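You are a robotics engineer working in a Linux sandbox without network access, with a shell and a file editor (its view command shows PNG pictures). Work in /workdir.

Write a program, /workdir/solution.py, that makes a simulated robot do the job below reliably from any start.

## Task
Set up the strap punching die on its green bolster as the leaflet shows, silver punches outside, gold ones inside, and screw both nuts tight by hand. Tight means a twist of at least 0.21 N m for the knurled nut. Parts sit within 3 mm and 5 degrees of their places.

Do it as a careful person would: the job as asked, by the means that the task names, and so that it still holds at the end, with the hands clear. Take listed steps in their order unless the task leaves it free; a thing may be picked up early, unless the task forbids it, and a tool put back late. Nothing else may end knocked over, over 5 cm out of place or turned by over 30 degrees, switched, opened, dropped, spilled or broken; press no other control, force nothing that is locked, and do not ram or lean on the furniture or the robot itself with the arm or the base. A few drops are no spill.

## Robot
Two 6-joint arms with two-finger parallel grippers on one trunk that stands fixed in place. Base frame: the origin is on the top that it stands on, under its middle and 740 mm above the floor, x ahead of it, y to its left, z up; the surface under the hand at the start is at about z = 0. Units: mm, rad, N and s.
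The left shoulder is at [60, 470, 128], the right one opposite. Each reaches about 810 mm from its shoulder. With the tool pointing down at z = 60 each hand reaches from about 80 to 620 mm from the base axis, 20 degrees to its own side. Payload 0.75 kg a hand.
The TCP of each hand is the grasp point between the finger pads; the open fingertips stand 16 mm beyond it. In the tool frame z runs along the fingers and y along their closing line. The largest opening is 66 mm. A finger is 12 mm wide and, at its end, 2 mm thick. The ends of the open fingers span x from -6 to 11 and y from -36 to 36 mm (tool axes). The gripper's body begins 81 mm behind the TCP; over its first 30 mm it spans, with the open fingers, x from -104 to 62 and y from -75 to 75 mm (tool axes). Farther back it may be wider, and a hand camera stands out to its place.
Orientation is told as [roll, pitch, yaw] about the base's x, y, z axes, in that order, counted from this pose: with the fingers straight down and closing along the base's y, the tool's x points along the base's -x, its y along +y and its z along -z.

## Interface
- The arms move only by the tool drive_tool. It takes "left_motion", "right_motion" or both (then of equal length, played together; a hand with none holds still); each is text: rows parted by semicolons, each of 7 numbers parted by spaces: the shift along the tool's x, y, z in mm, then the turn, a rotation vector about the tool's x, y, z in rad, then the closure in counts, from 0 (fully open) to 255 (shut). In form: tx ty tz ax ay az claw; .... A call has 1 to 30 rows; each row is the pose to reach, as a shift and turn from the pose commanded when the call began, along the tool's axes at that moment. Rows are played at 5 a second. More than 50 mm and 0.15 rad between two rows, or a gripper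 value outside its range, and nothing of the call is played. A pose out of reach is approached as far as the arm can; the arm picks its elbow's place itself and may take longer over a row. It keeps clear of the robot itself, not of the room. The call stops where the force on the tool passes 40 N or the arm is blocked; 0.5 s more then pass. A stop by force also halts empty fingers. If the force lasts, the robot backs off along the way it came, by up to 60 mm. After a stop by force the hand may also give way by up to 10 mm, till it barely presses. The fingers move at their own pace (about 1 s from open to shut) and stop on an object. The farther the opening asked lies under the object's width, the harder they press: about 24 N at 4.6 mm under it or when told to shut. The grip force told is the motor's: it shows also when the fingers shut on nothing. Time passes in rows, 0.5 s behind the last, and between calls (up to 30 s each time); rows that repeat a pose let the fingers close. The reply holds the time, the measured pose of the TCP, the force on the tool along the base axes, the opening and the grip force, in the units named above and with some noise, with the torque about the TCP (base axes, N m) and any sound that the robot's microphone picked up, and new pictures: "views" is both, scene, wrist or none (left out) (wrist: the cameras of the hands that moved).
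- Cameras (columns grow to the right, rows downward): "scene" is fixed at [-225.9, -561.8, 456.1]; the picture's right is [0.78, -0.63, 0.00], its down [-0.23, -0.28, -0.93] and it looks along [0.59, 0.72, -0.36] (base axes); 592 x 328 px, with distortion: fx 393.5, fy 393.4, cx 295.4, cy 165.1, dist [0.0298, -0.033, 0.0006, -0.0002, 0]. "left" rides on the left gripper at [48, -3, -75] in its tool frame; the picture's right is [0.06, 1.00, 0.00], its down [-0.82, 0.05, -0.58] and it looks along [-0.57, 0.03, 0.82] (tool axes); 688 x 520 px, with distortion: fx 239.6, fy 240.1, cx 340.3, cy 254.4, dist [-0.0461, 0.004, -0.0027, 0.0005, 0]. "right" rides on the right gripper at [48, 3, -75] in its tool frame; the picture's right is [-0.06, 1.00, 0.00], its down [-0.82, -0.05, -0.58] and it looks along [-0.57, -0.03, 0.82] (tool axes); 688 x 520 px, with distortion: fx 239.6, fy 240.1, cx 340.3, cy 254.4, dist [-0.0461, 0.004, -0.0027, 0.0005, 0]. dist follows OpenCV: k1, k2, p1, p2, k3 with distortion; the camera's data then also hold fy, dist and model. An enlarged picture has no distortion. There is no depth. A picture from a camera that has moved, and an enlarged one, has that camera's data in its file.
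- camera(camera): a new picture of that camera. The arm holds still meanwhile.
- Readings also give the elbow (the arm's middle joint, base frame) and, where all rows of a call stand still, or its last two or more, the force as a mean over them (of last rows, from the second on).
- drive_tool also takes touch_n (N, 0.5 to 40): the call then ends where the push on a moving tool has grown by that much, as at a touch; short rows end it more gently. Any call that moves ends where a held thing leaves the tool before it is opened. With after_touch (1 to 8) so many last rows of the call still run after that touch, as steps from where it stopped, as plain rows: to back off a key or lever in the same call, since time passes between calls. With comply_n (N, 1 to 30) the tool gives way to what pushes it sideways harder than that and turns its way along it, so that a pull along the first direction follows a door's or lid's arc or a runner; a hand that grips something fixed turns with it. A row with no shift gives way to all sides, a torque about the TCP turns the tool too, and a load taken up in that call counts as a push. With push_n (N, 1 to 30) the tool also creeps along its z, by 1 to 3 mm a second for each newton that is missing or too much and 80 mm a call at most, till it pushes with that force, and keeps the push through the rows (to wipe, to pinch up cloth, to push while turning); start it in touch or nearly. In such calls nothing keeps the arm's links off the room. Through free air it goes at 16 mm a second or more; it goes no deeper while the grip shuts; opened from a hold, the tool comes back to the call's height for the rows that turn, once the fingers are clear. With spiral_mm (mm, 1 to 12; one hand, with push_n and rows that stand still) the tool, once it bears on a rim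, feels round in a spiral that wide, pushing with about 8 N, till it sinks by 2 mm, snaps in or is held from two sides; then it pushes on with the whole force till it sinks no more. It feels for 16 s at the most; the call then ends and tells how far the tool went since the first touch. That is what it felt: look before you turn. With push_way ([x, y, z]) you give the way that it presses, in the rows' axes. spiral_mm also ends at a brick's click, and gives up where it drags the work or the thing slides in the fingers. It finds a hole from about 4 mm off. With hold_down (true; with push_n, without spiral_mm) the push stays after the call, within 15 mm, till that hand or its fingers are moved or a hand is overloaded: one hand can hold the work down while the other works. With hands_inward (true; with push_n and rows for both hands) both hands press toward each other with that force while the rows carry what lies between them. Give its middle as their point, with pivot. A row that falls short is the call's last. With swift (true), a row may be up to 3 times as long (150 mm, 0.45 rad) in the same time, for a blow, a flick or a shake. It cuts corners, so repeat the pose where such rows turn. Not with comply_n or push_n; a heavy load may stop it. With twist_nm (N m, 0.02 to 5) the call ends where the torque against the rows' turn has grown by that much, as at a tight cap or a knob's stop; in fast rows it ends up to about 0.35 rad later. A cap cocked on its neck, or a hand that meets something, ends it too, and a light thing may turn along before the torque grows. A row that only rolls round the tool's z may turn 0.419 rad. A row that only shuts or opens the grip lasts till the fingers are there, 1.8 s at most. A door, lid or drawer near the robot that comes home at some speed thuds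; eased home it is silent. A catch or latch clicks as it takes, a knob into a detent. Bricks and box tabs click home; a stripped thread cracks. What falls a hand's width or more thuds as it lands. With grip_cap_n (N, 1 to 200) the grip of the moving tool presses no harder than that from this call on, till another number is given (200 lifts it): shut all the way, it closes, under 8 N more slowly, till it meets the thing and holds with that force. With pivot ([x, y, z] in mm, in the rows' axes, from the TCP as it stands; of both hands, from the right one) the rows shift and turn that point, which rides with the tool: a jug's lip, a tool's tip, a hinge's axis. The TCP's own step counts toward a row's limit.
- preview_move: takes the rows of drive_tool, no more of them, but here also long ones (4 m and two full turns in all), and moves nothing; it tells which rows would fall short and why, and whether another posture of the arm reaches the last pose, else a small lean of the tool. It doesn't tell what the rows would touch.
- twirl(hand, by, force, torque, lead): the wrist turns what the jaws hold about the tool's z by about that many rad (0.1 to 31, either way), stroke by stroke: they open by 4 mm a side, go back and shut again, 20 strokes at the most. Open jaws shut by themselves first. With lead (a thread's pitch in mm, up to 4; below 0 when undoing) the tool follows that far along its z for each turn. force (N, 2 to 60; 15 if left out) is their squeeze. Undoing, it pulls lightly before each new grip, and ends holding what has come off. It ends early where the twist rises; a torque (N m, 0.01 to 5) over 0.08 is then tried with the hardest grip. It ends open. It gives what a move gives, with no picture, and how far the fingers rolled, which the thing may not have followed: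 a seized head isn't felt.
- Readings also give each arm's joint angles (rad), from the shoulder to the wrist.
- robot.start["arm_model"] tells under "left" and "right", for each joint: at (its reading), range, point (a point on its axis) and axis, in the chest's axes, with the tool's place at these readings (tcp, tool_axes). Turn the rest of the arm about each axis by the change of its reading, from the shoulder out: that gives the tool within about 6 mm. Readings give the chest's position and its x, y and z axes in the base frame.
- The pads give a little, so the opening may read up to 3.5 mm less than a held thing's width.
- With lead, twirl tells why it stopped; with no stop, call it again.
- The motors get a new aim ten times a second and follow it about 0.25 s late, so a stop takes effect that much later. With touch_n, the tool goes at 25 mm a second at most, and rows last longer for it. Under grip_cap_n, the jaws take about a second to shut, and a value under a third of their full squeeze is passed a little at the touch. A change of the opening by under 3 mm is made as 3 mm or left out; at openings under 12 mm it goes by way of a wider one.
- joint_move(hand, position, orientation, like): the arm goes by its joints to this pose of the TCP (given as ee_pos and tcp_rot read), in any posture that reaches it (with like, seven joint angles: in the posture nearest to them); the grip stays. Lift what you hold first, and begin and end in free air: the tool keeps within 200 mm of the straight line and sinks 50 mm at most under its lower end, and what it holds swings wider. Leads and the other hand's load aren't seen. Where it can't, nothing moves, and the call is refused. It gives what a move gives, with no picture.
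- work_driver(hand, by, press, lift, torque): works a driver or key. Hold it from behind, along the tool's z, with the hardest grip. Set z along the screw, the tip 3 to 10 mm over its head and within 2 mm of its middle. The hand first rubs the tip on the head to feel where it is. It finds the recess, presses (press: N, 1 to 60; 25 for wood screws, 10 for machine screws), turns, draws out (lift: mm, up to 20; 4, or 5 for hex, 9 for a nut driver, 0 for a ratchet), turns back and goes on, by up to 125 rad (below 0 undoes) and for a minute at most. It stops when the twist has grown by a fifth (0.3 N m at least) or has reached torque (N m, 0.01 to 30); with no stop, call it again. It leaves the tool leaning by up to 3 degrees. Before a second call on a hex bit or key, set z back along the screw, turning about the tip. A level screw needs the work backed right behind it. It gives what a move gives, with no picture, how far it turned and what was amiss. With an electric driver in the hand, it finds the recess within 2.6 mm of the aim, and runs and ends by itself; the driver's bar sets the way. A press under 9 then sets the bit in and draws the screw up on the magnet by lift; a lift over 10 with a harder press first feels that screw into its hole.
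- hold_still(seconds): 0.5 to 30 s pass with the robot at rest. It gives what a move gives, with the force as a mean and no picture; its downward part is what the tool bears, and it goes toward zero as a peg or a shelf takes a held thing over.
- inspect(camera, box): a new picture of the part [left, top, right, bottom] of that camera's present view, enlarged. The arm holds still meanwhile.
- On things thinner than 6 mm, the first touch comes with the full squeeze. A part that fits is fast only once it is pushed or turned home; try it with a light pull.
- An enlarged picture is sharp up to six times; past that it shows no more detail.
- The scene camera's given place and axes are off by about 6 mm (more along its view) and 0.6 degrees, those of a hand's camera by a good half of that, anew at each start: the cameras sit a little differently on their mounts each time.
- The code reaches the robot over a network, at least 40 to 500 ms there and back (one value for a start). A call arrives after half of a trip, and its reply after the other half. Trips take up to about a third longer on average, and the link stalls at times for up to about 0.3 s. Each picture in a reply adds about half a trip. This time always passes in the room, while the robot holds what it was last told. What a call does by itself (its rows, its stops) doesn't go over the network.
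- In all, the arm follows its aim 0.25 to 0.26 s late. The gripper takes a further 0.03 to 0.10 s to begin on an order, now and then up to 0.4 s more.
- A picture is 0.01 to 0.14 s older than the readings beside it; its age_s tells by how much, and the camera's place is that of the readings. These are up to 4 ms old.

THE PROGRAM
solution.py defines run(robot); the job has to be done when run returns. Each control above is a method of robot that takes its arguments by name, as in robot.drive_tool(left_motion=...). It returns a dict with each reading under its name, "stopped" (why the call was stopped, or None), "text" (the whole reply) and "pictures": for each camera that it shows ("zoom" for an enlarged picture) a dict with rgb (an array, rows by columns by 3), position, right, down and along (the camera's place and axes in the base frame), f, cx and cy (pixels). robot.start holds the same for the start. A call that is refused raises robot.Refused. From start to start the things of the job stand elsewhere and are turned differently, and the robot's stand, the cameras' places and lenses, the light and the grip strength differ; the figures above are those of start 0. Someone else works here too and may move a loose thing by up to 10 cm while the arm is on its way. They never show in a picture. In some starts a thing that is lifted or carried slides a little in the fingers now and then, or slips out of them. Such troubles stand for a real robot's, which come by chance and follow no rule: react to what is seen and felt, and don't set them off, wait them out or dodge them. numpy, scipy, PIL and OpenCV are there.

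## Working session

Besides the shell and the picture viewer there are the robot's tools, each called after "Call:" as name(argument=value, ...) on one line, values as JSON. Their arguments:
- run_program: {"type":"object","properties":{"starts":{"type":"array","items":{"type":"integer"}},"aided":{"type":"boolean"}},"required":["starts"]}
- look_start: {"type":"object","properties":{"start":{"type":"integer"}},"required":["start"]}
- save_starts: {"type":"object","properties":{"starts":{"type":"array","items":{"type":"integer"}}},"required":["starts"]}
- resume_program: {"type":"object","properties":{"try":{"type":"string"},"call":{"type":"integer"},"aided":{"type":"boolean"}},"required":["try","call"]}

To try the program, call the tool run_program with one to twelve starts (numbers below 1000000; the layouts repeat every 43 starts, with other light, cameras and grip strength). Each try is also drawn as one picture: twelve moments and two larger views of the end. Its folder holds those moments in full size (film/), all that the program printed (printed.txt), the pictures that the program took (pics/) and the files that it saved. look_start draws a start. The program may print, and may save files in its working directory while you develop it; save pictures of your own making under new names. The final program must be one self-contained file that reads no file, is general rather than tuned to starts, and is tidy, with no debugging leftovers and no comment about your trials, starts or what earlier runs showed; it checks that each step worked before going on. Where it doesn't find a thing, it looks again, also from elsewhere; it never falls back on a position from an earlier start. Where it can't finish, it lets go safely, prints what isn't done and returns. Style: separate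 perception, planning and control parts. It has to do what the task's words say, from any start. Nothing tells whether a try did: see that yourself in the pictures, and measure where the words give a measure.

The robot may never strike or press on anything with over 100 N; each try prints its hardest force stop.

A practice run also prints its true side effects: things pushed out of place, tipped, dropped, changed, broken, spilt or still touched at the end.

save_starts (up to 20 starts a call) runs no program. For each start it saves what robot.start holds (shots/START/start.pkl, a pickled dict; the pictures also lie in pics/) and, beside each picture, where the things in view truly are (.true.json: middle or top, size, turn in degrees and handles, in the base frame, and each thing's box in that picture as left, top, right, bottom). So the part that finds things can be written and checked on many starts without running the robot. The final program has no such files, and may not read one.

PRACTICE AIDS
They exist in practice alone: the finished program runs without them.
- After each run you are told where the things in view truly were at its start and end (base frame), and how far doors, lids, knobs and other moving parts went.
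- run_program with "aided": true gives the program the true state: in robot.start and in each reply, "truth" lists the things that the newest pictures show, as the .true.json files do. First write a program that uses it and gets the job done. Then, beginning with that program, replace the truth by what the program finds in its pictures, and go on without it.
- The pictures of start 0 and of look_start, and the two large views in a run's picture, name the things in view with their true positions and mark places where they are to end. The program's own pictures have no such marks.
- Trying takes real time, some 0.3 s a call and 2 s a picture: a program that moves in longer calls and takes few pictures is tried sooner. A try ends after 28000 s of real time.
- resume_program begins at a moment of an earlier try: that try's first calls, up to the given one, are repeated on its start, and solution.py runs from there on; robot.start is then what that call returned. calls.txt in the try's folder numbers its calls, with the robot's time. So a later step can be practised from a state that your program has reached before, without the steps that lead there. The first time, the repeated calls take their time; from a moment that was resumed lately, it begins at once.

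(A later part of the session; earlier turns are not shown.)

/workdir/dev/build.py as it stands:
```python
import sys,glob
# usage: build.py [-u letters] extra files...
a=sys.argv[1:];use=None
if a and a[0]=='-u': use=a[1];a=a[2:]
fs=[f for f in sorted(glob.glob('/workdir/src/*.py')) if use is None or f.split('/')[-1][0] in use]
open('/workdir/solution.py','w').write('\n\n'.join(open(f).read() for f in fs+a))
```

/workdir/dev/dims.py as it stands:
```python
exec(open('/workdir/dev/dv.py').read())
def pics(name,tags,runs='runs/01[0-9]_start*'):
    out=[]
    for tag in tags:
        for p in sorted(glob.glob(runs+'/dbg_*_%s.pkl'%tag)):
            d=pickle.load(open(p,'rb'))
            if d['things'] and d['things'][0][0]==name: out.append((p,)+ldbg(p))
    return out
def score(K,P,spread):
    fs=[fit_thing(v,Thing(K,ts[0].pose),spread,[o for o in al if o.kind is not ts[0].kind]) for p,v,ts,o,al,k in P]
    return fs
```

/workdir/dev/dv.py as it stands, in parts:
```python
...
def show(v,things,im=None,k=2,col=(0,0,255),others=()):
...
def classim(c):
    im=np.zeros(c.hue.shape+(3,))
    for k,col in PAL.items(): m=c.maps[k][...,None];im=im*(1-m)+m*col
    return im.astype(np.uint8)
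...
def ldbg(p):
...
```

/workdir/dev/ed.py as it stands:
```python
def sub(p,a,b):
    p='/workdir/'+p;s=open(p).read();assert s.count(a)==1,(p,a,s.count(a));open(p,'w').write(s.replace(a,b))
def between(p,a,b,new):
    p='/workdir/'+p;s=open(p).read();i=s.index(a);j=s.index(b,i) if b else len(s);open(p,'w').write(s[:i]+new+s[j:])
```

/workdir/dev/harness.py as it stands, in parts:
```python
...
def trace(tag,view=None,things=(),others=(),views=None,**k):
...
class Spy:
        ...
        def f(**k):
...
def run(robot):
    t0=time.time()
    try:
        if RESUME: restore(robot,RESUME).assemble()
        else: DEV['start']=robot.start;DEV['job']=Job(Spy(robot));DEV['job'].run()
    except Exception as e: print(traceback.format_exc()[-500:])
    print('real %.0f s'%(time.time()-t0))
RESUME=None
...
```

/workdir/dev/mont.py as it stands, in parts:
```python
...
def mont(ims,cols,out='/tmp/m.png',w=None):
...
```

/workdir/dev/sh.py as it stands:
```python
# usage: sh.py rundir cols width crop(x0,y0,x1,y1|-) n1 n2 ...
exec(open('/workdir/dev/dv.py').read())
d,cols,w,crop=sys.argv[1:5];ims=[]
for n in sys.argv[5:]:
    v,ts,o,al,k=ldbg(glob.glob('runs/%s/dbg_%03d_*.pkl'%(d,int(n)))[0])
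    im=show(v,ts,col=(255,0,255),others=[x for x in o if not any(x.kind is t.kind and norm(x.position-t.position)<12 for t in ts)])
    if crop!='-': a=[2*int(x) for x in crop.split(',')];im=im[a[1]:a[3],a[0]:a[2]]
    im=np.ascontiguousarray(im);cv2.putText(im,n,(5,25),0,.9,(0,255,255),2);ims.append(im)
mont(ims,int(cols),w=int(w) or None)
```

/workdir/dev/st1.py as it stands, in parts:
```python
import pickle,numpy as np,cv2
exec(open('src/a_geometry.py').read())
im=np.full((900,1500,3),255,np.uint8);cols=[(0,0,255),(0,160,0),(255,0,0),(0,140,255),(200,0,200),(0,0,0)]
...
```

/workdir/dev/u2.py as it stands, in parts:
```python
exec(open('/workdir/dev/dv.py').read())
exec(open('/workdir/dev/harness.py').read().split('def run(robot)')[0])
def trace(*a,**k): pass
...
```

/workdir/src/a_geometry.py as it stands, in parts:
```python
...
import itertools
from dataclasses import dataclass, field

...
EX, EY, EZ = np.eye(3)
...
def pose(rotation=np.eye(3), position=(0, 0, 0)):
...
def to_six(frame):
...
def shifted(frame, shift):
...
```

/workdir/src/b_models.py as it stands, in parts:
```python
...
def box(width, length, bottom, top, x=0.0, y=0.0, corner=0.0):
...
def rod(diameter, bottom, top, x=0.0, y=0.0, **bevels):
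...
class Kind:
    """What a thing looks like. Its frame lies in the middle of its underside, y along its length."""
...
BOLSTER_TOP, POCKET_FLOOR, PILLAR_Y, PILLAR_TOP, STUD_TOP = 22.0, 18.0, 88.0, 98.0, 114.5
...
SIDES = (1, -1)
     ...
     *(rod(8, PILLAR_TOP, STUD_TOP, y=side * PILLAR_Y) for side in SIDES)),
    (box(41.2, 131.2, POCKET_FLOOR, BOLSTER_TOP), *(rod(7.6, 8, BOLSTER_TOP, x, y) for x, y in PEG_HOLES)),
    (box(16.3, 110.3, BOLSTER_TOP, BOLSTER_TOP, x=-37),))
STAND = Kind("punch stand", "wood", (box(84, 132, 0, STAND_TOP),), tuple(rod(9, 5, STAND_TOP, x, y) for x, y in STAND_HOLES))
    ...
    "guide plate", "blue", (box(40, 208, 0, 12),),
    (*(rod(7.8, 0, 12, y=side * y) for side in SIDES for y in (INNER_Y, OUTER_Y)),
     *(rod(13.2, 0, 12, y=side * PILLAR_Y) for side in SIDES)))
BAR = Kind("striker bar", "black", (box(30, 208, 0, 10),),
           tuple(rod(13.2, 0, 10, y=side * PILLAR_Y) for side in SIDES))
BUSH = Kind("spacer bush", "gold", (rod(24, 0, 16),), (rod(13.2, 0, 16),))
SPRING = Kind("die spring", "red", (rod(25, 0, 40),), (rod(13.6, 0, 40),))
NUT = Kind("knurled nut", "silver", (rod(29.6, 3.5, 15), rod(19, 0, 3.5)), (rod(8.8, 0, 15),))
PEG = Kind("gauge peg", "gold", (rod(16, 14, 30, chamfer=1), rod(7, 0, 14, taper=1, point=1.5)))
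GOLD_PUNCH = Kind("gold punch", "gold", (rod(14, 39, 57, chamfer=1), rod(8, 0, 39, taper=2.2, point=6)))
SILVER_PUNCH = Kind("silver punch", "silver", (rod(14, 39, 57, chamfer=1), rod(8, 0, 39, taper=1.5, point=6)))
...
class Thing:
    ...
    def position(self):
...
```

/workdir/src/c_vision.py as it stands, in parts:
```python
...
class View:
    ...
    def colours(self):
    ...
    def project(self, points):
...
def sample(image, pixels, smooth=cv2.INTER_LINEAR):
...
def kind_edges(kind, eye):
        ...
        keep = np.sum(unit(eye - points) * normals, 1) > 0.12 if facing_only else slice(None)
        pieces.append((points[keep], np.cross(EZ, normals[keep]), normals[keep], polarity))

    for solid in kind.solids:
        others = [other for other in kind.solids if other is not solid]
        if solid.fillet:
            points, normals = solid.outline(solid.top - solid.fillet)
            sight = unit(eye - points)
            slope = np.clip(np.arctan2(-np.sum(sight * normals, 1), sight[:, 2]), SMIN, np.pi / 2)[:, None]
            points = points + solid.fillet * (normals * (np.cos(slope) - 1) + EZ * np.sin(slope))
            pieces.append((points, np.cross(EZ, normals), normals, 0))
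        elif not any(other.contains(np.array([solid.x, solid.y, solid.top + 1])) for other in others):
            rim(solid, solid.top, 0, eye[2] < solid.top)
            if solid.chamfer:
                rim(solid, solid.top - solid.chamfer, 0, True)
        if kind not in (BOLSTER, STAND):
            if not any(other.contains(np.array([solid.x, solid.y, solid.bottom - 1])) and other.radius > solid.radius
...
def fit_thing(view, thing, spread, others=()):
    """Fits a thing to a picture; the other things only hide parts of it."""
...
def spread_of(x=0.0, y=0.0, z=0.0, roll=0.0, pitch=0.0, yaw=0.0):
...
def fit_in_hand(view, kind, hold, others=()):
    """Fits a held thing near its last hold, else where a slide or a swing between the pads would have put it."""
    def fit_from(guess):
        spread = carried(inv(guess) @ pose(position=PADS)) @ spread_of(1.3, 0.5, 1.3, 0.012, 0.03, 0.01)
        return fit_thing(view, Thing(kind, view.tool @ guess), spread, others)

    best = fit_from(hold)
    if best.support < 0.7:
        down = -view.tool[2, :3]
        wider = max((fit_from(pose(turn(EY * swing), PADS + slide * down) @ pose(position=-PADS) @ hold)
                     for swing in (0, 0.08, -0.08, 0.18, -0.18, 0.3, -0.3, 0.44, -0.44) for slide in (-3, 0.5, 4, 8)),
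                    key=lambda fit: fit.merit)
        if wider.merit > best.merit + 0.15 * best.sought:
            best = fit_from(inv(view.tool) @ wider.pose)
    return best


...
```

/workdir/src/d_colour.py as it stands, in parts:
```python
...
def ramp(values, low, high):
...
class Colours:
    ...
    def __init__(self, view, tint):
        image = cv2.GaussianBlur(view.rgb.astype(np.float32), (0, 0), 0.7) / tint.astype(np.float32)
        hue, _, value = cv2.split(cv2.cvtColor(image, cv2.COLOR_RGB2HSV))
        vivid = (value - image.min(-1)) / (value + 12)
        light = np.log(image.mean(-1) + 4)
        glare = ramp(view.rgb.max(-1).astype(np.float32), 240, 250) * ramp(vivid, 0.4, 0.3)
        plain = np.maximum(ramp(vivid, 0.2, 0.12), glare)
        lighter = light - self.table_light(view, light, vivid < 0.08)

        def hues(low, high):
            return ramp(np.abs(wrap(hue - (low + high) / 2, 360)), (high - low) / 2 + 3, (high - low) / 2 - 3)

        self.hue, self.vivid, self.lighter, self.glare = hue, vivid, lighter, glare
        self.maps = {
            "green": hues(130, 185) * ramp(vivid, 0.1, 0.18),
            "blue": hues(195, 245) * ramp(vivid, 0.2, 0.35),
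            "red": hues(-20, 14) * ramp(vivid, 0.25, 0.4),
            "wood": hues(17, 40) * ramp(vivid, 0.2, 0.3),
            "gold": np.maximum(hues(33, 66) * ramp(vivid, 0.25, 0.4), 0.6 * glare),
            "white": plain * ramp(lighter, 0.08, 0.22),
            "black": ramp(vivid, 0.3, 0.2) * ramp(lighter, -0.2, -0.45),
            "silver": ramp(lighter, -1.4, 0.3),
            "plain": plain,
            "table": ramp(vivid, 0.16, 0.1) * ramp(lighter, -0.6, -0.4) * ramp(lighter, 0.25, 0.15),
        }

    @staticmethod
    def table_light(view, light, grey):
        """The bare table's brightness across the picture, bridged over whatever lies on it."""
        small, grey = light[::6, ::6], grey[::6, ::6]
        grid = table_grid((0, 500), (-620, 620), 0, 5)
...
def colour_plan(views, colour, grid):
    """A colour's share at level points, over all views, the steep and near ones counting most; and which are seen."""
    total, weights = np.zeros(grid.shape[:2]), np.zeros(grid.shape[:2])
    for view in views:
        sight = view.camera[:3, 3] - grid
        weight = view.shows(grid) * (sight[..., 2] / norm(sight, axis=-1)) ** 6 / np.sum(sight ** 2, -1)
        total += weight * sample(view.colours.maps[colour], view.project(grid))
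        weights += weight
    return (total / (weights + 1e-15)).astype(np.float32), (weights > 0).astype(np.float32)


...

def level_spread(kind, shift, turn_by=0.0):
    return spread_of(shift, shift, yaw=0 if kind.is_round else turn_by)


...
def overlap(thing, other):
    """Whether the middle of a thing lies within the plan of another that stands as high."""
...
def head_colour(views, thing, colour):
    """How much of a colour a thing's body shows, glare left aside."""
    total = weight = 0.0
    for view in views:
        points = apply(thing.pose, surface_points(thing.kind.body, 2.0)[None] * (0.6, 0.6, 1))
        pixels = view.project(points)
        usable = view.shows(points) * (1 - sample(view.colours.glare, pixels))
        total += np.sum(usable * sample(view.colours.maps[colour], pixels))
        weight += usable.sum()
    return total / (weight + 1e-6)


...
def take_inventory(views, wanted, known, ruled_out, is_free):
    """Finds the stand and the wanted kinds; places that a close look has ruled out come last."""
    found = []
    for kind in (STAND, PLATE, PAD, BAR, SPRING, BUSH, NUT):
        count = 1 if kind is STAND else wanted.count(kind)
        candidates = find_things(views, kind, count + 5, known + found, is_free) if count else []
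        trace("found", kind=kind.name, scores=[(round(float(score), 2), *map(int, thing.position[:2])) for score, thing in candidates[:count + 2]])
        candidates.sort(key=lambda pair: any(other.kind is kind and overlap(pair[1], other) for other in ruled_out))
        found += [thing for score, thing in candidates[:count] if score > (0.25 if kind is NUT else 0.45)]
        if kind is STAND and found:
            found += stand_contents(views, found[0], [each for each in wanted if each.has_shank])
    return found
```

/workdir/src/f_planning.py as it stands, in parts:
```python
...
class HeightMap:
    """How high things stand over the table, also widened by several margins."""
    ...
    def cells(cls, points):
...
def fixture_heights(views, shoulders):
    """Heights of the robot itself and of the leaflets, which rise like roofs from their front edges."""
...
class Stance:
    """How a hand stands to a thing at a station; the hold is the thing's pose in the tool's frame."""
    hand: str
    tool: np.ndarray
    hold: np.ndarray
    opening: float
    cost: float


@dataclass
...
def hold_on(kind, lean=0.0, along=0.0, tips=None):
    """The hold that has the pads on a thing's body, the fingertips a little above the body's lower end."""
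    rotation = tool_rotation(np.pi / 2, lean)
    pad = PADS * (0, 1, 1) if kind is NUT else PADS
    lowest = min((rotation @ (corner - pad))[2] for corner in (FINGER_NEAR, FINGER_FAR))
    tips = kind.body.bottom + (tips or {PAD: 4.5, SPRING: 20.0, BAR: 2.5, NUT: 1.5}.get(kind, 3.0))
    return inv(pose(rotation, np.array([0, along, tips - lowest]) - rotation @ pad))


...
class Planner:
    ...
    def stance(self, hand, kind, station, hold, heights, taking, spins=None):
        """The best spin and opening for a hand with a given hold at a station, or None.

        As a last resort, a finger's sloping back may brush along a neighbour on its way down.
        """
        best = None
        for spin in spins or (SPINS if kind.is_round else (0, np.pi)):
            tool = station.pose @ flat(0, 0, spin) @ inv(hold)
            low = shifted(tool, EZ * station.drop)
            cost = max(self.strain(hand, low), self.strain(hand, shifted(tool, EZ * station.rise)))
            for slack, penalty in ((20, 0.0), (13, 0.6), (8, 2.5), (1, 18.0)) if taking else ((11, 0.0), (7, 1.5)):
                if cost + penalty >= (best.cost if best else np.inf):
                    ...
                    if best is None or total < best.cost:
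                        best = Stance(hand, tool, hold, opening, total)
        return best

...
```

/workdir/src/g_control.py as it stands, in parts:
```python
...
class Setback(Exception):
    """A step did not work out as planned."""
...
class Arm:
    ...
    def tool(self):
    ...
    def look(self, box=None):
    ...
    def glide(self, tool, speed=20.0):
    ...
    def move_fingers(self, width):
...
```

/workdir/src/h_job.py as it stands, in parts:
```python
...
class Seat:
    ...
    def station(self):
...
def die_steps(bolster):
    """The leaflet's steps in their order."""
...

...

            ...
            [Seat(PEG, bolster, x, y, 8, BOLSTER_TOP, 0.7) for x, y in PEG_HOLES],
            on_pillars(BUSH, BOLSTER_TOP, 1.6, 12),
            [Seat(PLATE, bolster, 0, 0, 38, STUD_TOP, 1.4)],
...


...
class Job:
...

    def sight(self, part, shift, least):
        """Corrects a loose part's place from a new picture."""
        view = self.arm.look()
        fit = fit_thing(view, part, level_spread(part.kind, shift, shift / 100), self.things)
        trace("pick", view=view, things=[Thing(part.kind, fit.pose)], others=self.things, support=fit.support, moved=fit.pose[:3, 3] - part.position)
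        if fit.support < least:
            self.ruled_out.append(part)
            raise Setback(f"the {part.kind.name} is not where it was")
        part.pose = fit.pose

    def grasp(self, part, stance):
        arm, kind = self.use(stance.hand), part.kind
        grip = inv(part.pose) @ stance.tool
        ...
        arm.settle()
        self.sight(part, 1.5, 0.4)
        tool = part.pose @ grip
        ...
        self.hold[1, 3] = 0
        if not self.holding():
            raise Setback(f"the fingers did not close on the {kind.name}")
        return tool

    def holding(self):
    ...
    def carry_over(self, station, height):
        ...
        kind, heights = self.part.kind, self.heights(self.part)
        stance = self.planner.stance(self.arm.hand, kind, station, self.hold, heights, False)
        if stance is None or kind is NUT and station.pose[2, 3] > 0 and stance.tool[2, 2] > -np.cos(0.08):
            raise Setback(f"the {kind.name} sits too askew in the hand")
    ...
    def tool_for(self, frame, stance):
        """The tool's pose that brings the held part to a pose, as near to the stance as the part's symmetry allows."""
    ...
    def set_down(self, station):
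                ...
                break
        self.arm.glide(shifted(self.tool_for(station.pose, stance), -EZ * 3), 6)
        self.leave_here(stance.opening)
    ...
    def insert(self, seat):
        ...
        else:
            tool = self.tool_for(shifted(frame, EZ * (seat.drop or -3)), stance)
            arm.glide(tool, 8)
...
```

```bash
cd /workdir; sed -i 's/SMIN, np.pi/0.3, np.pi/' src/c_vision.py; cat > /tmp/e.py <<'E'
exec(open('/workdir/dev/ed.py').read())
sub('src/b_models.py','rod(16, 14, 30, chamfer=1)','rod(16, 14, 30, fillet=1.7)')
sub('src/b_models.py','(rod(13.2, 0, 16),))','(rod(12.8, 0, 16),))')
sub('src/b_models.py','(*(rod(7.8, 0, 12, y','(*(rod(8.8, 0, 12, y')
sub('src/b_models.py','*(rod(13.2, 0, 12, y','*(rod(12.8, 0, 12, y')
E
python3 /tmp/e.py; cat > /tmp/a.py <<'E'
exec(open('/workdir/dev/dims.py').read())
M=lambda K,B,s:float(np.mean([f.support for f in score(K,B,s)]).round(2))
B=pics('striker bar',['hand','pick'])[:12];print('bar',len(B))
print([(d,M(Kind('p','b',(box(30,208,0,10),),tuple(rod(d,0,10,y=s*88) for s in SIDES)),B,spread_of(1,1,1,.005,.005,.005))) for d in (12.4,12.8,13.2,13.6)])
B=pics('gold punch',['hand'])[::2];print('gold',len(B))
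for D in(7.6,8):
  for t,p in((2.2,6),(2.5,6),(2.5,8),(1.5,6),(3,4),(3,10),(2,3)):
    print(D,t,p,M(Kind('p','g',(rod(14,39,57,chamfer=1),rod(D,0,39,taper=t,point=p))),B,spread_of(1,1,1.5,.02,.03)),end=' | ')
print();B=pics('gauge peg',['hand'])[::2]
for D in (7,8):
  for t,p in((1,1.5),(.5,.5),(1,3),(1.5,1.5),(.3,1.5)):
    print(D,t,p,M(Kind('p','g',(rod(16,14,30,fillet=1.7),rod(D,0,14,taper=t,point=p))),B,spread_of(1,1,1.5,.02,.03)),end=' | ')
E
python3 /tmp/a.py; python3 dev/sh.py 014_start18 4 0 270,140,430,330 42 45 49 73 82 85 164 180
```

```text
bar 12
[(12.4, 0.94), (12.8, 0.95), (13.2, 0.94), (13.6, 0.93)]
gold 4
7.6 2.2 6 0.71 | 7.6 2.5 6 0.72 | 7.6 2.5 8 0.72 | 7.6 1.5 6 0.74 | 7.6 3 4 0.76 | 7.6 3 10 0.76 | 7.6 2 3 0.73 | 8 2.2 6 0.87 | 8 2.5 6 0.87 | 8 2.5 8 0.82 | 8 1.5 6 0.84 | 8 3 4 0.86 | 8 3 10 0.82 | 8 2 3 0.86 | 
7 1 1.5 0.88 | 7 0.5 0.5 0.86 | 7 1 3 0.81 | 7 1.5 1.5 0.88 | 7 0.3 1.5 0.79 | 8 1 1.5 0.88 | 8 0.5 0.5 0.86 | 8 1 3 0.8 | 8 1.5 1.5 0.88 | 8 0.3 1.5 0.82 | 
```

View /tmp/m.png

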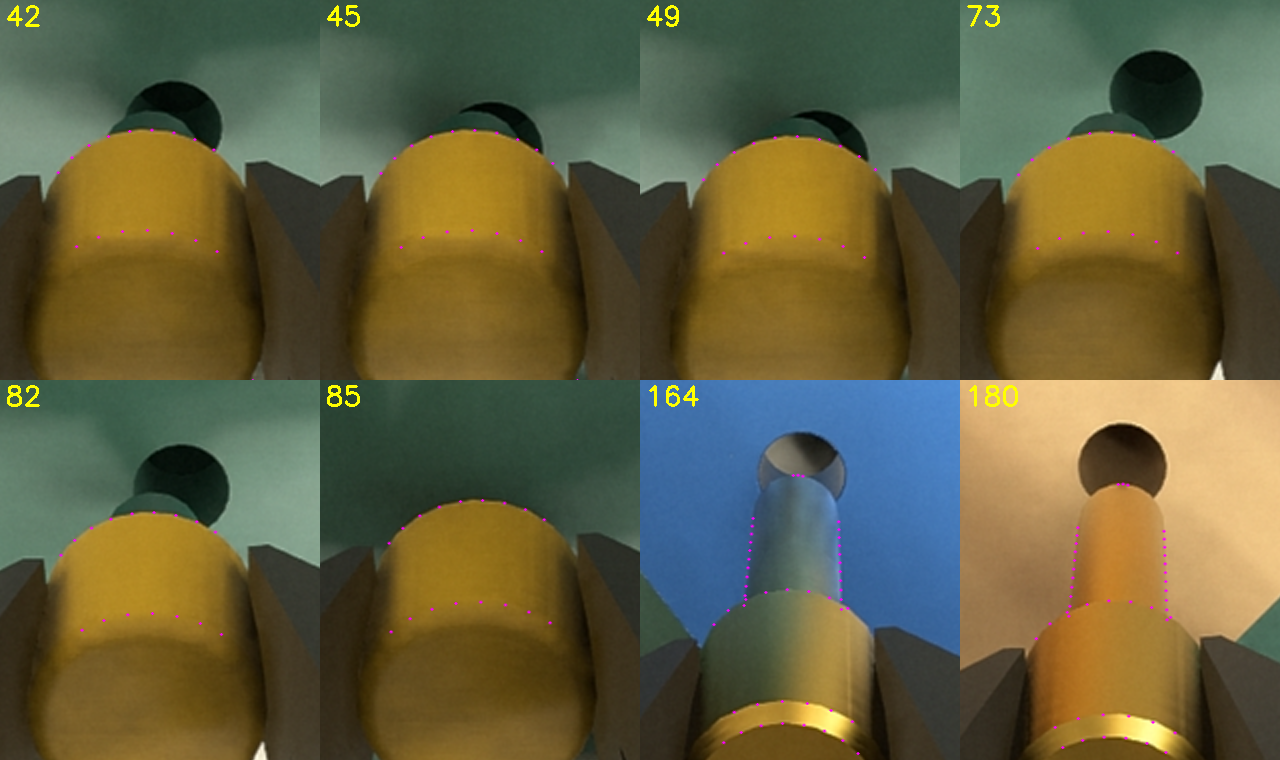

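```bash
cd /workdir; sed -n '42,62p' runs/014_start18/trace.txt | cut -c1-150; cat > /tmp/a.py <<'E'
exec(open('/workdir/dev/dv.py').read())
ims=[]
for a,b in((42,43),(45,46),(56,57),(73,74)):
    v,ts,o,al,k=ldbg(glob.glob('runs/014_start18/dbg_%03d_*.pkl'%a)[0]); v2,ts2,o2,al2,k2=ldbg(glob.glob('runs/014_start18/dbg_%03d_*.pkl'%b)[0])
    ims.append(show(v,ts+ts2,col=(255,0,255))[200:700,450:950])
    ims.append(cv2.resize(show(v2,ts2,col=(255,0,255),others=[x for x in al2[1:]])[:800,150:1250],(688,500)))
mont([np.hstack(ims[i:i+2]) for i in (0,4)],1,w=1500)
E
python3 /tmp/a.py
```

```text
42 c103 t318 hand support=0.65 sought=37 hold=None change=[ 0.21 -0.31 -0.05  0.26  0.79  0.01]
43 c103 t318 seat support=0.89 off=[0.31 0.19 0.55]
44 c103 t318 line error=0.63 miss=[ 0.62 -0.13 -0.02 -0.78  0.28 -0.09] dq=[-0.77  3.16 -1.87 -0.55  0.52 -2.2 ]
45 c106 t322 hand support=0.67 sought=39 hold=None change=[ 0.16 -0.1   0.42  0.47  0.03  0.  ]
46 c106 t322 seat support=0.88 off=[0.5  0.39 0.33]
47 c106 t322 depth at=[-0.01  1.4  14.8 ] tilt=1.39
48 c106 t322 dip depth=-0.80 force=[-6.3, -8.3, 7.5]
49 c109 t326 hand support=0.59 sought=39 hold=None change=[ 0.02 -0.09 -0.13 -0.01 -0.27  0.  ]
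50 c109 t326 seat support=0.88 off=[0.57 0.37 0.25]
51 c109 t326 depth at=[ 0.    1.68 14.91] tilt=1.20
52 c109 t326 dip depth=-0.91 force=[-5.2, -6.9, 12.2]
53 c113 t332 hand support=0.62 sought=37 hold=None change=[ 0.19  0.39  0.1  -0.07  0.22 -0.01]
54 c113 t332 seat support=0.90 off=[0.47 0.33 0.52]
55 c113 t332 line error=0.96 miss=[ 0.61 -0.75 -0.03 -1.22 -0.09 -0.08] dq=[-0.02 -0.88 -1.21 -3.41  1.96 -0.47]
56 c116 t338 hand support=0.59 sought=39 hold=None change=[-0.49  0.51 -0.17  0.1   0.17 -0.01]
57 c116 t338 seat support=0.89 off=[ 0.48 -0.14  0.41]
58 c116 t338 line error=0.76 miss=[-0.32 -0.69 -0.02 -0.26  0.13 -0.11] dq=[ 0.1  -1.27  4.19  1.83 -0.18 -2.38]
59 c119 t342 hand support=0.70 sought=37 hold=None change=[ 0.35 -0.68 -0.3   0.2  -0.6   0.01]
60 c119 t342 seat support=0.81 off=[0.52 0.23 0.57]
61 c119 t342 depth at=[ 0.29 -0.27 10.65] tilt=0.72
62 c119 t342 dip depth=3.35 force=[-2.5, -2.9, 1.9]
```

View /tmp/m.png

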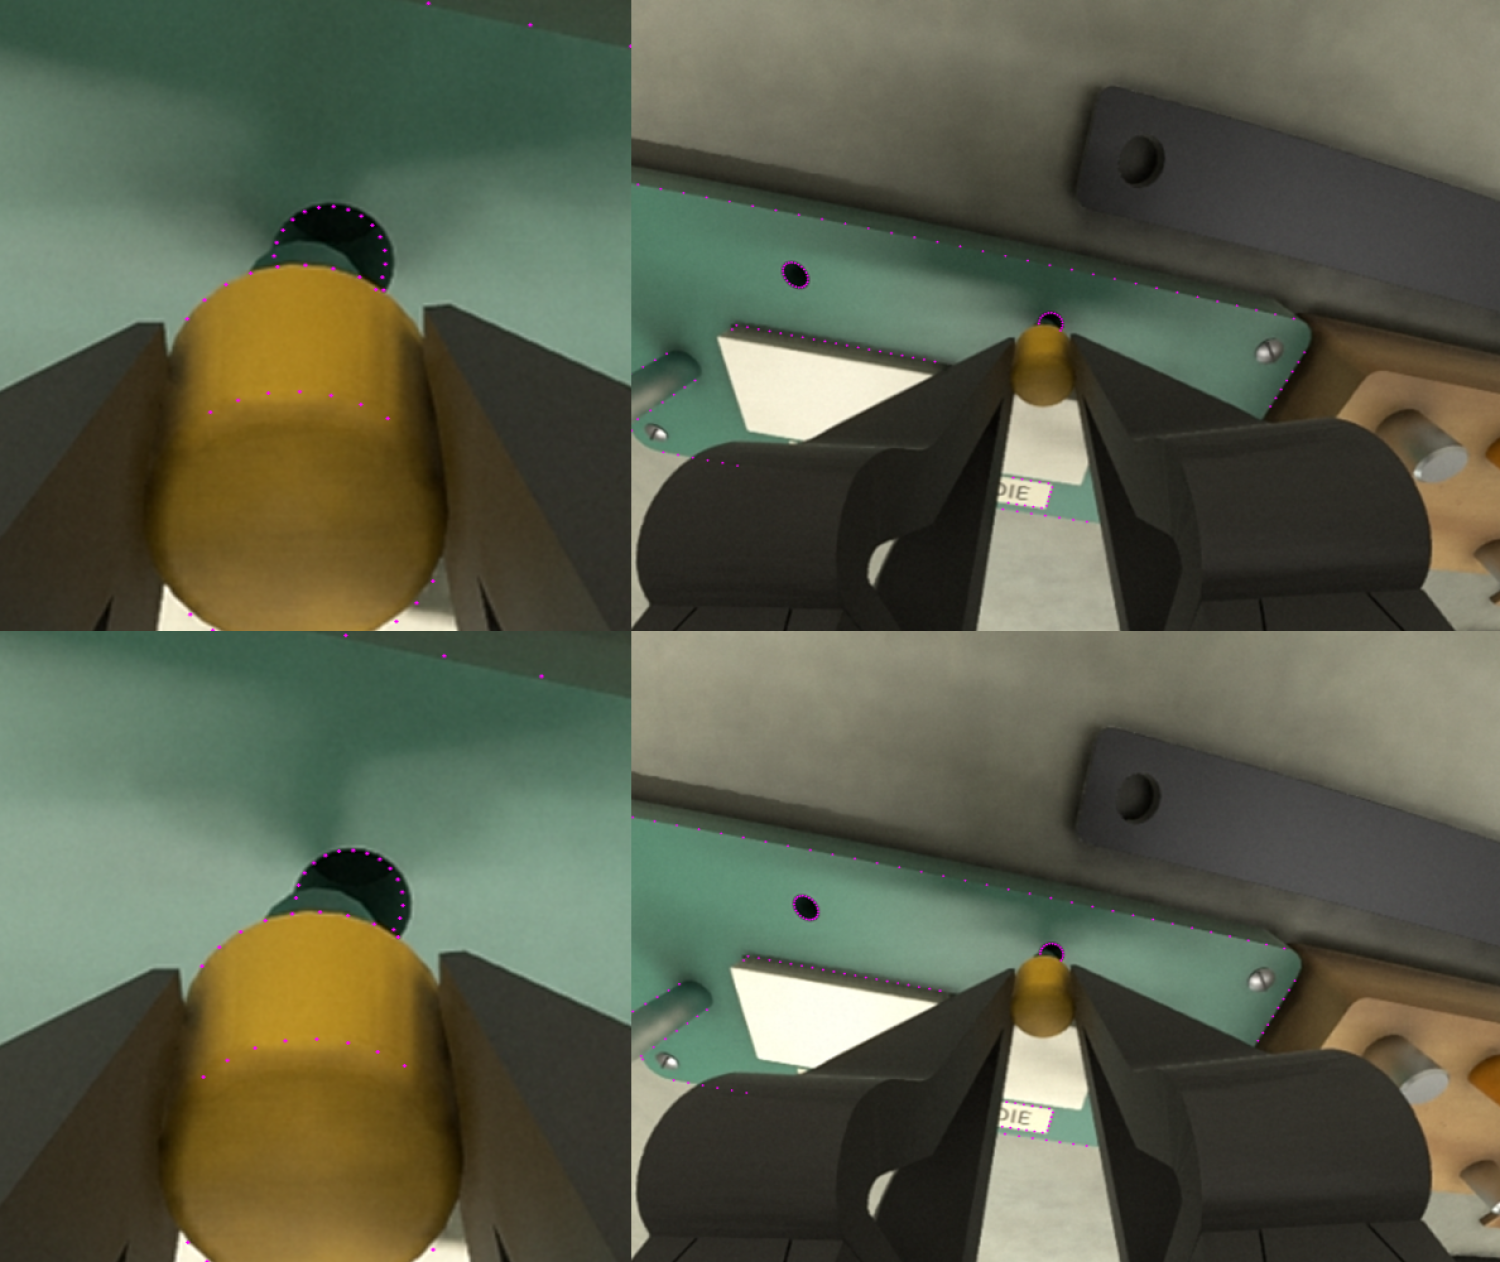

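```bash
cd /workdir; cat > /tmp/e.py <<'E'
exec(open('/workdir/dev/ed.py').read())
sub('src/b_models.py','rod(7, 0, 14, taper=1, point=1.5)','rod(8, 0, 14, taper=0.5, point=0.5)')
sub('src/b_models.py','rod(7.6, 8, BOLSTER_TOP','rod(8.6, 8, BOLSTER_TOP')
sub('src/b_models.py','tuple(rod(13.2, 0, 10','tuple(rod(12.8, 0, 10')
E
python3 /tmp/e.py; cat > /tmp/a.py <<'E'
exec(open('/workdir/dev/dims.py').read())
def M(K,B,s):
    fs=score(K,B,s);ch=np.array([to_six(inv(b[2][0].pose)@f.pose) for f,b in zip(fs,B)]);return '%.2f n%d'%(np.mean([f.support for f in fs]),np.mean([f.sought for f in fs]))
B=pics('gold punch',['hand'],'runs/0[01]*_start*')[::1];print('gold',len(B))
for z0 in(2,3,4,5,6,7,8): print(z0,M(Kind('p','g',(rod(14,39,57,chamfer=1),rod(8,z0,39),rod(3,0,z0))),B,spread_of(1,1,1.5,.02,.03)),end=' | ')
B=pics('silver punch',['hand'],'runs/0[01]*_start*')[::2];print('\nsilver',len(B))
for t,p in((1.5,6),(1,4),(1,6),(2,6),(1.5,4)): print(t,p,M(Kind('p','g',(rod(14,39,57,chamfer=1),rod(8,0,39,taper=t,point=p))),B,spread_of(1,1,1.5,.02,.03)),end=' | ')
B=pics('gauge peg',['hand']);print('\npeg',len(B))
for p,v,ts,o,al,k in B[:22]:
    f=fit_in_hand(v,PEG,inv(v.tool)@ts[0].pose);f=fit_in_hand(v,PEG,inv(v.tool)@f.pose);h=inv(v.tool)@f.pose;print(p[5:28],'%.2f'%f.support,f.sought,h[:3,3],np.degrees(h[:2,2]))
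E
python3 /tmp/a.py
```

```text
gold 15
2 0.81 n65 | 3 0.79 n66 | 4 0.79 n70 | 5 0.84 n71 | 6 0.86 n73 | 7 0.86 n74 | 8 0.81 n73 | 
silver 18
1.5 6 0.80 n65 | 1 4 0.81 n64 | 1 6 0.81 n65 | 2 6 0.79 n64 | 1.5 4 0.81 n62 | 
peg 31
014_start1/dbg_051_hand 0.93 29 [ 2.56  0.18 32.91] [0.08 0.19]
014_start1/dbg_052_hand 0.93 28 [ 3.02  0.45 32.75] [-0.16 -0.2 ]
014_start1/dbg_055_hand 0.96 28 [ 2.81  0.41 32.77] [-0.18 -0.04]
014_start1/dbg_058_hand 0.75 24 [ 2.38  0.38 26.9 ] [10.    0.17]
014_start1/dbg_061_hand 0.84 25 [ 2.41  0.33 28.65] [7.31 0.06]
014_start1/dbg_063_hand 0.72 25 [ 2.4   0.21 28.45] [ 8.08 -0.31]
014_start1/dbg_065_hand 0.75 24 [ 2.05  0.55 28.2 ] [ 8.51 -0.2 ]
014_start1/dbg_067_hand 0.80 25 [ 2.22  0.69 29.48] [ 6.85 -0.44]
014_start18/dbg_041_han 0.93 29 [ 1.47  0.54 32.79] [ 0.28 -0.39]
014_start18/dbg_042_han 0.81 32 [ 1.8   0.01 32.96] [-0.36 -0.19]
014_start18/dbg_045_han 0.81 32 [ 1.96 -0.1  33.31] [-0.22 -0.31]
014_start18/dbg_049_han 0.81 32 [ 1.91 -0.09 33.15] [ 0.01 -0.47]
014_start18/dbg_053_han 0.80 30 [ 2.18  0.2  33.18] [-0.11 -0.14]
014_start18/dbg_056_han 0.75 32 [ 1.75  0.63 33.37] [-0.89 -0.09]
014_start18/dbg_059_han 0.77 30 [ 1.86 -0.18 32.78] [0.25 0.36]
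014_start18/dbg_072_han 0.93 29 [ 1.82  0.62 32.7 ] [ 0.06 -0.6 ]
014_start18/dbg_073_han 0.94 32 [ 1.98  0.02 33.39] [-0.83 -0.26]
014_start18/dbg_076_han 0.77 31 [ 1.92  0.4  33.61] [-0.75 -0.2 ]
014_start18/dbg_079_han 0.80 30 [ 1.85  0.03 33.58] [-1.18  0.26]
014_start18/dbg_082_han 0.84 32 [ 2.11 -0.14 33.48] [-0.82  0.23]
014_start18/dbg_085_han 0.75 32 [ 2.26  0.33 36.06] [-1.43 -0.14]
014_start7/dbg_072_hand 1.00 26 [ 3.47  0.17 31.9 ] [0.35 0.34]
```

```bash
cd /workdir; cat > /tmp/e.py <<'E'
exec(open('/workdir/dev/ed.py').read())
sub('src/b_models.py','rod(8, 0, 39, taper=2.2, point=6)','rod(8, 6.5, 39), rod(3, 0, 6.5)')
sub('src/c_vision.py','if wider.merit > best.merit + 0.15 * best.sought:','if wider.merit > best.merit + 0.28 * best.sought:')
sub('src/f_planning.py','PAD: 4.5,','PAD: 5.5,')
# colours in bytes
sub('src/d_colour.py','''        self.hue, self.vivid, self.lighter, self.glare = hue, vivid, lighter, glare
        self.maps = {''','''        maps = {''')
sub('src/d_colour.py','''            "plain": plain,
''','''            "plain": plain,
            "glare": glare,
''')
sub('src/d_colour.py','''ramp(lighter, 0.25, 0.15),
        }
''','''ramp(lighter, 0.25, 0.15),
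        }
        self.maps = {name: np.rint(255 * shares).astype(np.uint8) for name, shares in maps.items()}

    def share(self, colour, pixels):
        return sample(self.maps[colour], pixels) / 255
''')
sub('src/d_colour.py','sample(view.colours.maps[colour], view.project(grid))','view.colours.share(colour, view.project(grid))')
sub('src/d_colour.py','sample(view.colours.glare, pixels)','view.colours.share("glare", pixels)')
sub('src/d_colour.py','sample(view.colours.maps[colour], pixels)','view.colours.share(colour, pixels)')
between('src/d_colour.py','        candidates.sort(key=lambda pair: any','        if kind is STAND and found','''        ranked = [(score * 0.5 ** sum(other.kind is kind and overlap(thing, other) for other in ruled_out), thing)
                  for score, thing in candidates if score > (0.25 if kind is NUT else 0.45)]
        found += [thing for _, thing in sorted(ranked, key=lambda pair: -pair[0])[:count]]
''')
sub('src/d_colour.py','places that a close look has ruled out come last','places that a close look has ruled out count for less')
sub('src/d_colour.py','''def level_spread(kind, shift, turn_by=0.0):
    return spread_of(shift, shift, yaw=''','''def level_spread(kind, shift, turn_by=0.0, rise=0.0):
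    return spread_of(shift, shift, rise, yaw=''')
between('src/h_job.py','    def sight(self','    def grasp','''    def sight(self, part, shift, least):
        """Corrects a loose part's place from a new picture; gives its pose at the height that the hand has to go by."""
        view = self.arm.look()
        fit = fit_thing(view, part, level_spread(part.kind, shift, shift / 100, 1.2), self.things)
        trace("pick", view=view, things=[Thing(part.kind, fit.pose)], others=self.things, support=fit.support, moved=fit.pose[:3, 3] - part.position)
        if fit.support < least:
            self.ruled_out.append(part)
            raise Setback(f"the {part.kind.name} is not where it was")
        part.pose = shifted(fit.pose, EZ * (part.position[2] - fit.pose[2, 3]))
        return fit.pose

''')
between('src/h_job.py','''        self.sight(part, 1.5, 0.4)''','''        if not self.holding():
            raise Setback(f"the fingers''','''        tool = self.sight(part, 1.5, 0.4) @ grip
        arm.glide(tool, 12)
        trace("down", miss=arm.tool[:3, 3] - tool[:3, 3])
        seen = self.sight(part, 1.5, 0.35)
        arm.move_fingers(0)
        trace("grip", opening=arm.opening, miss=arm.tool[:3, 3] - tool[:3, 3])
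        self.part, self.origin, self.hold = part, part.pose, inv(arm.tool) @ seen
        self.hold[1, 3] = 0
''')
between('src/h_job.py','''        stance = self.planner.stance(self.arm.hand, kind, station''','''        if stance is None or kind''','''        stances = (self.planner.stance(self.arm.hand, kind, replace(station, drop=station.drop + extra), self.hold, heights, False)
                   for extra in (0, 2, 4, 7))
        stance = next(filter(None, stances), None)
''')
sub('src/a_geometry.py','import dataclass, field','import dataclass, replace')
sub('src/f_planning.py','''    opening: float
    cost: float
''','''    opening: float
    drop: float
    cost: float
''')
sub('src/f_planning.py','Stance(hand, tool, hold, opening, total)','Stance(hand, tool, hold, opening, station.drop, total)')
sub('src/h_job.py','EZ * (seat.drop or -3)','EZ * (stance.drop - 3)')
sub('src/h_job.py','''shifted(self.tool_for(station.pose, stance), -EZ * 3)''','''shifted(self.tool_for(station.pose, stance), EZ * (stance.drop - 3))''')
sub('src/h_job.py','1.6, 12)','1.6, 14)')
sub('dev/dv.py','''im=np.zeros(c.hue.shape+(3,))''','''im=np.zeros(c.maps['red'].shape+(3,))''')
sub('dev/dv.py','''m=c.maps[k][...,None];''','''m=c.maps[k][...,None]/255;''')
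sub('dev/harness.py','''print(traceback.format_exc()[-500:])''','''print(repr(e) if isinstance(e,Setback) else traceback.format_exc()[-500:])''')
sub('dev/harness.py',"""print('real %.0f s'%(time.time()-t0))""","""import resource;print('real %.0f s, cpu %.0f s, %d MB'%(time.time()-t0,time.process_time(),resource.getrusage(0).ru_maxrss/1024))""")
E
python3 /tmp/e.py; grep -n "field" src/*.py; cat > /tmp/a.py <<'E'
exec(open('/workdir/dev/dv.py').read())
import resource
vs,al,d=ldbg('runs/014_start18/dbg_014_survey.pkl');print(len(vs),resource.getrusage(0).ru_maxrss/1024)
t0=time.time()
wanted=[s.kind for st in die_steps(al[0]) for s in st]
fx=fixture_heights(vs,[np.array([60,470,128]),np.array([60,-470,128])]);print(time.time()-t0,resource.getrusage(0).ru_maxrss/1024)
f=take_inventory(vs,wanted,al[:1],[],lambda p:fx[HeightMap.cells(p)]<20);print(time.time()-t0,resource.getrusage(0).ru_maxrss/1024)
for t in f: print(t.kind.name,t.position)
v,ts,o,al,k=ldbg('runs/014_start18/dbg_253_pick.pkl');f=fit_thing(v,ts[0],level_spread(SPRING,1.5,0,1.2));print(f.support,f.pose[:3,3])
E
python3 /tmp/a.py; python3 -c "
import cv2;print(cv2.getNumThreads())"; env | grep -i "omp\|blas"
```

```text
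22 116.33984375
2.721050977706909 288.05859375
17.719348907470703 320.3125
punch stand [ 323.89 -204.62    0.  ]
silver punch [ 299.8  -249.13    5.  ]
gauge peg [ 298.89 -205.13   30.  ]
gold punch [ 297.99 -161.14    5.  ]
gauge peg [ 349.79 -248.09   30.  ]
gold punch [ 348.88 -204.1     5.  ]
silver punch [ 347.98 -160.11    5.  ]
guide plate [265.06 364.68   0.  ]
cutting pad [182.63  -1.46   0.  ]
striker bar [ 397.53 -153.11    0.  ]
die spring [441.33 250.22   0.  ]
die spring [329.75 201.57   0.  ]
spacer bush [158.39  91.13   0.  ]
spacer bush [236.03 202.37   0.  ]
knurled nut [ 205.38 -137.05    0.  ]
knurled nut [ 192.47 -270.57    0.  ]
0.7614678899082569 [443.78 249.1   -2.09]
2
```

```bash
cd /workdir; python3 dev/build.py dev/harness.py; python3 -c "import solution"; rm -rf runs/014_start{0,3,6,9,10,11,13}
```

```text
(no output)
```

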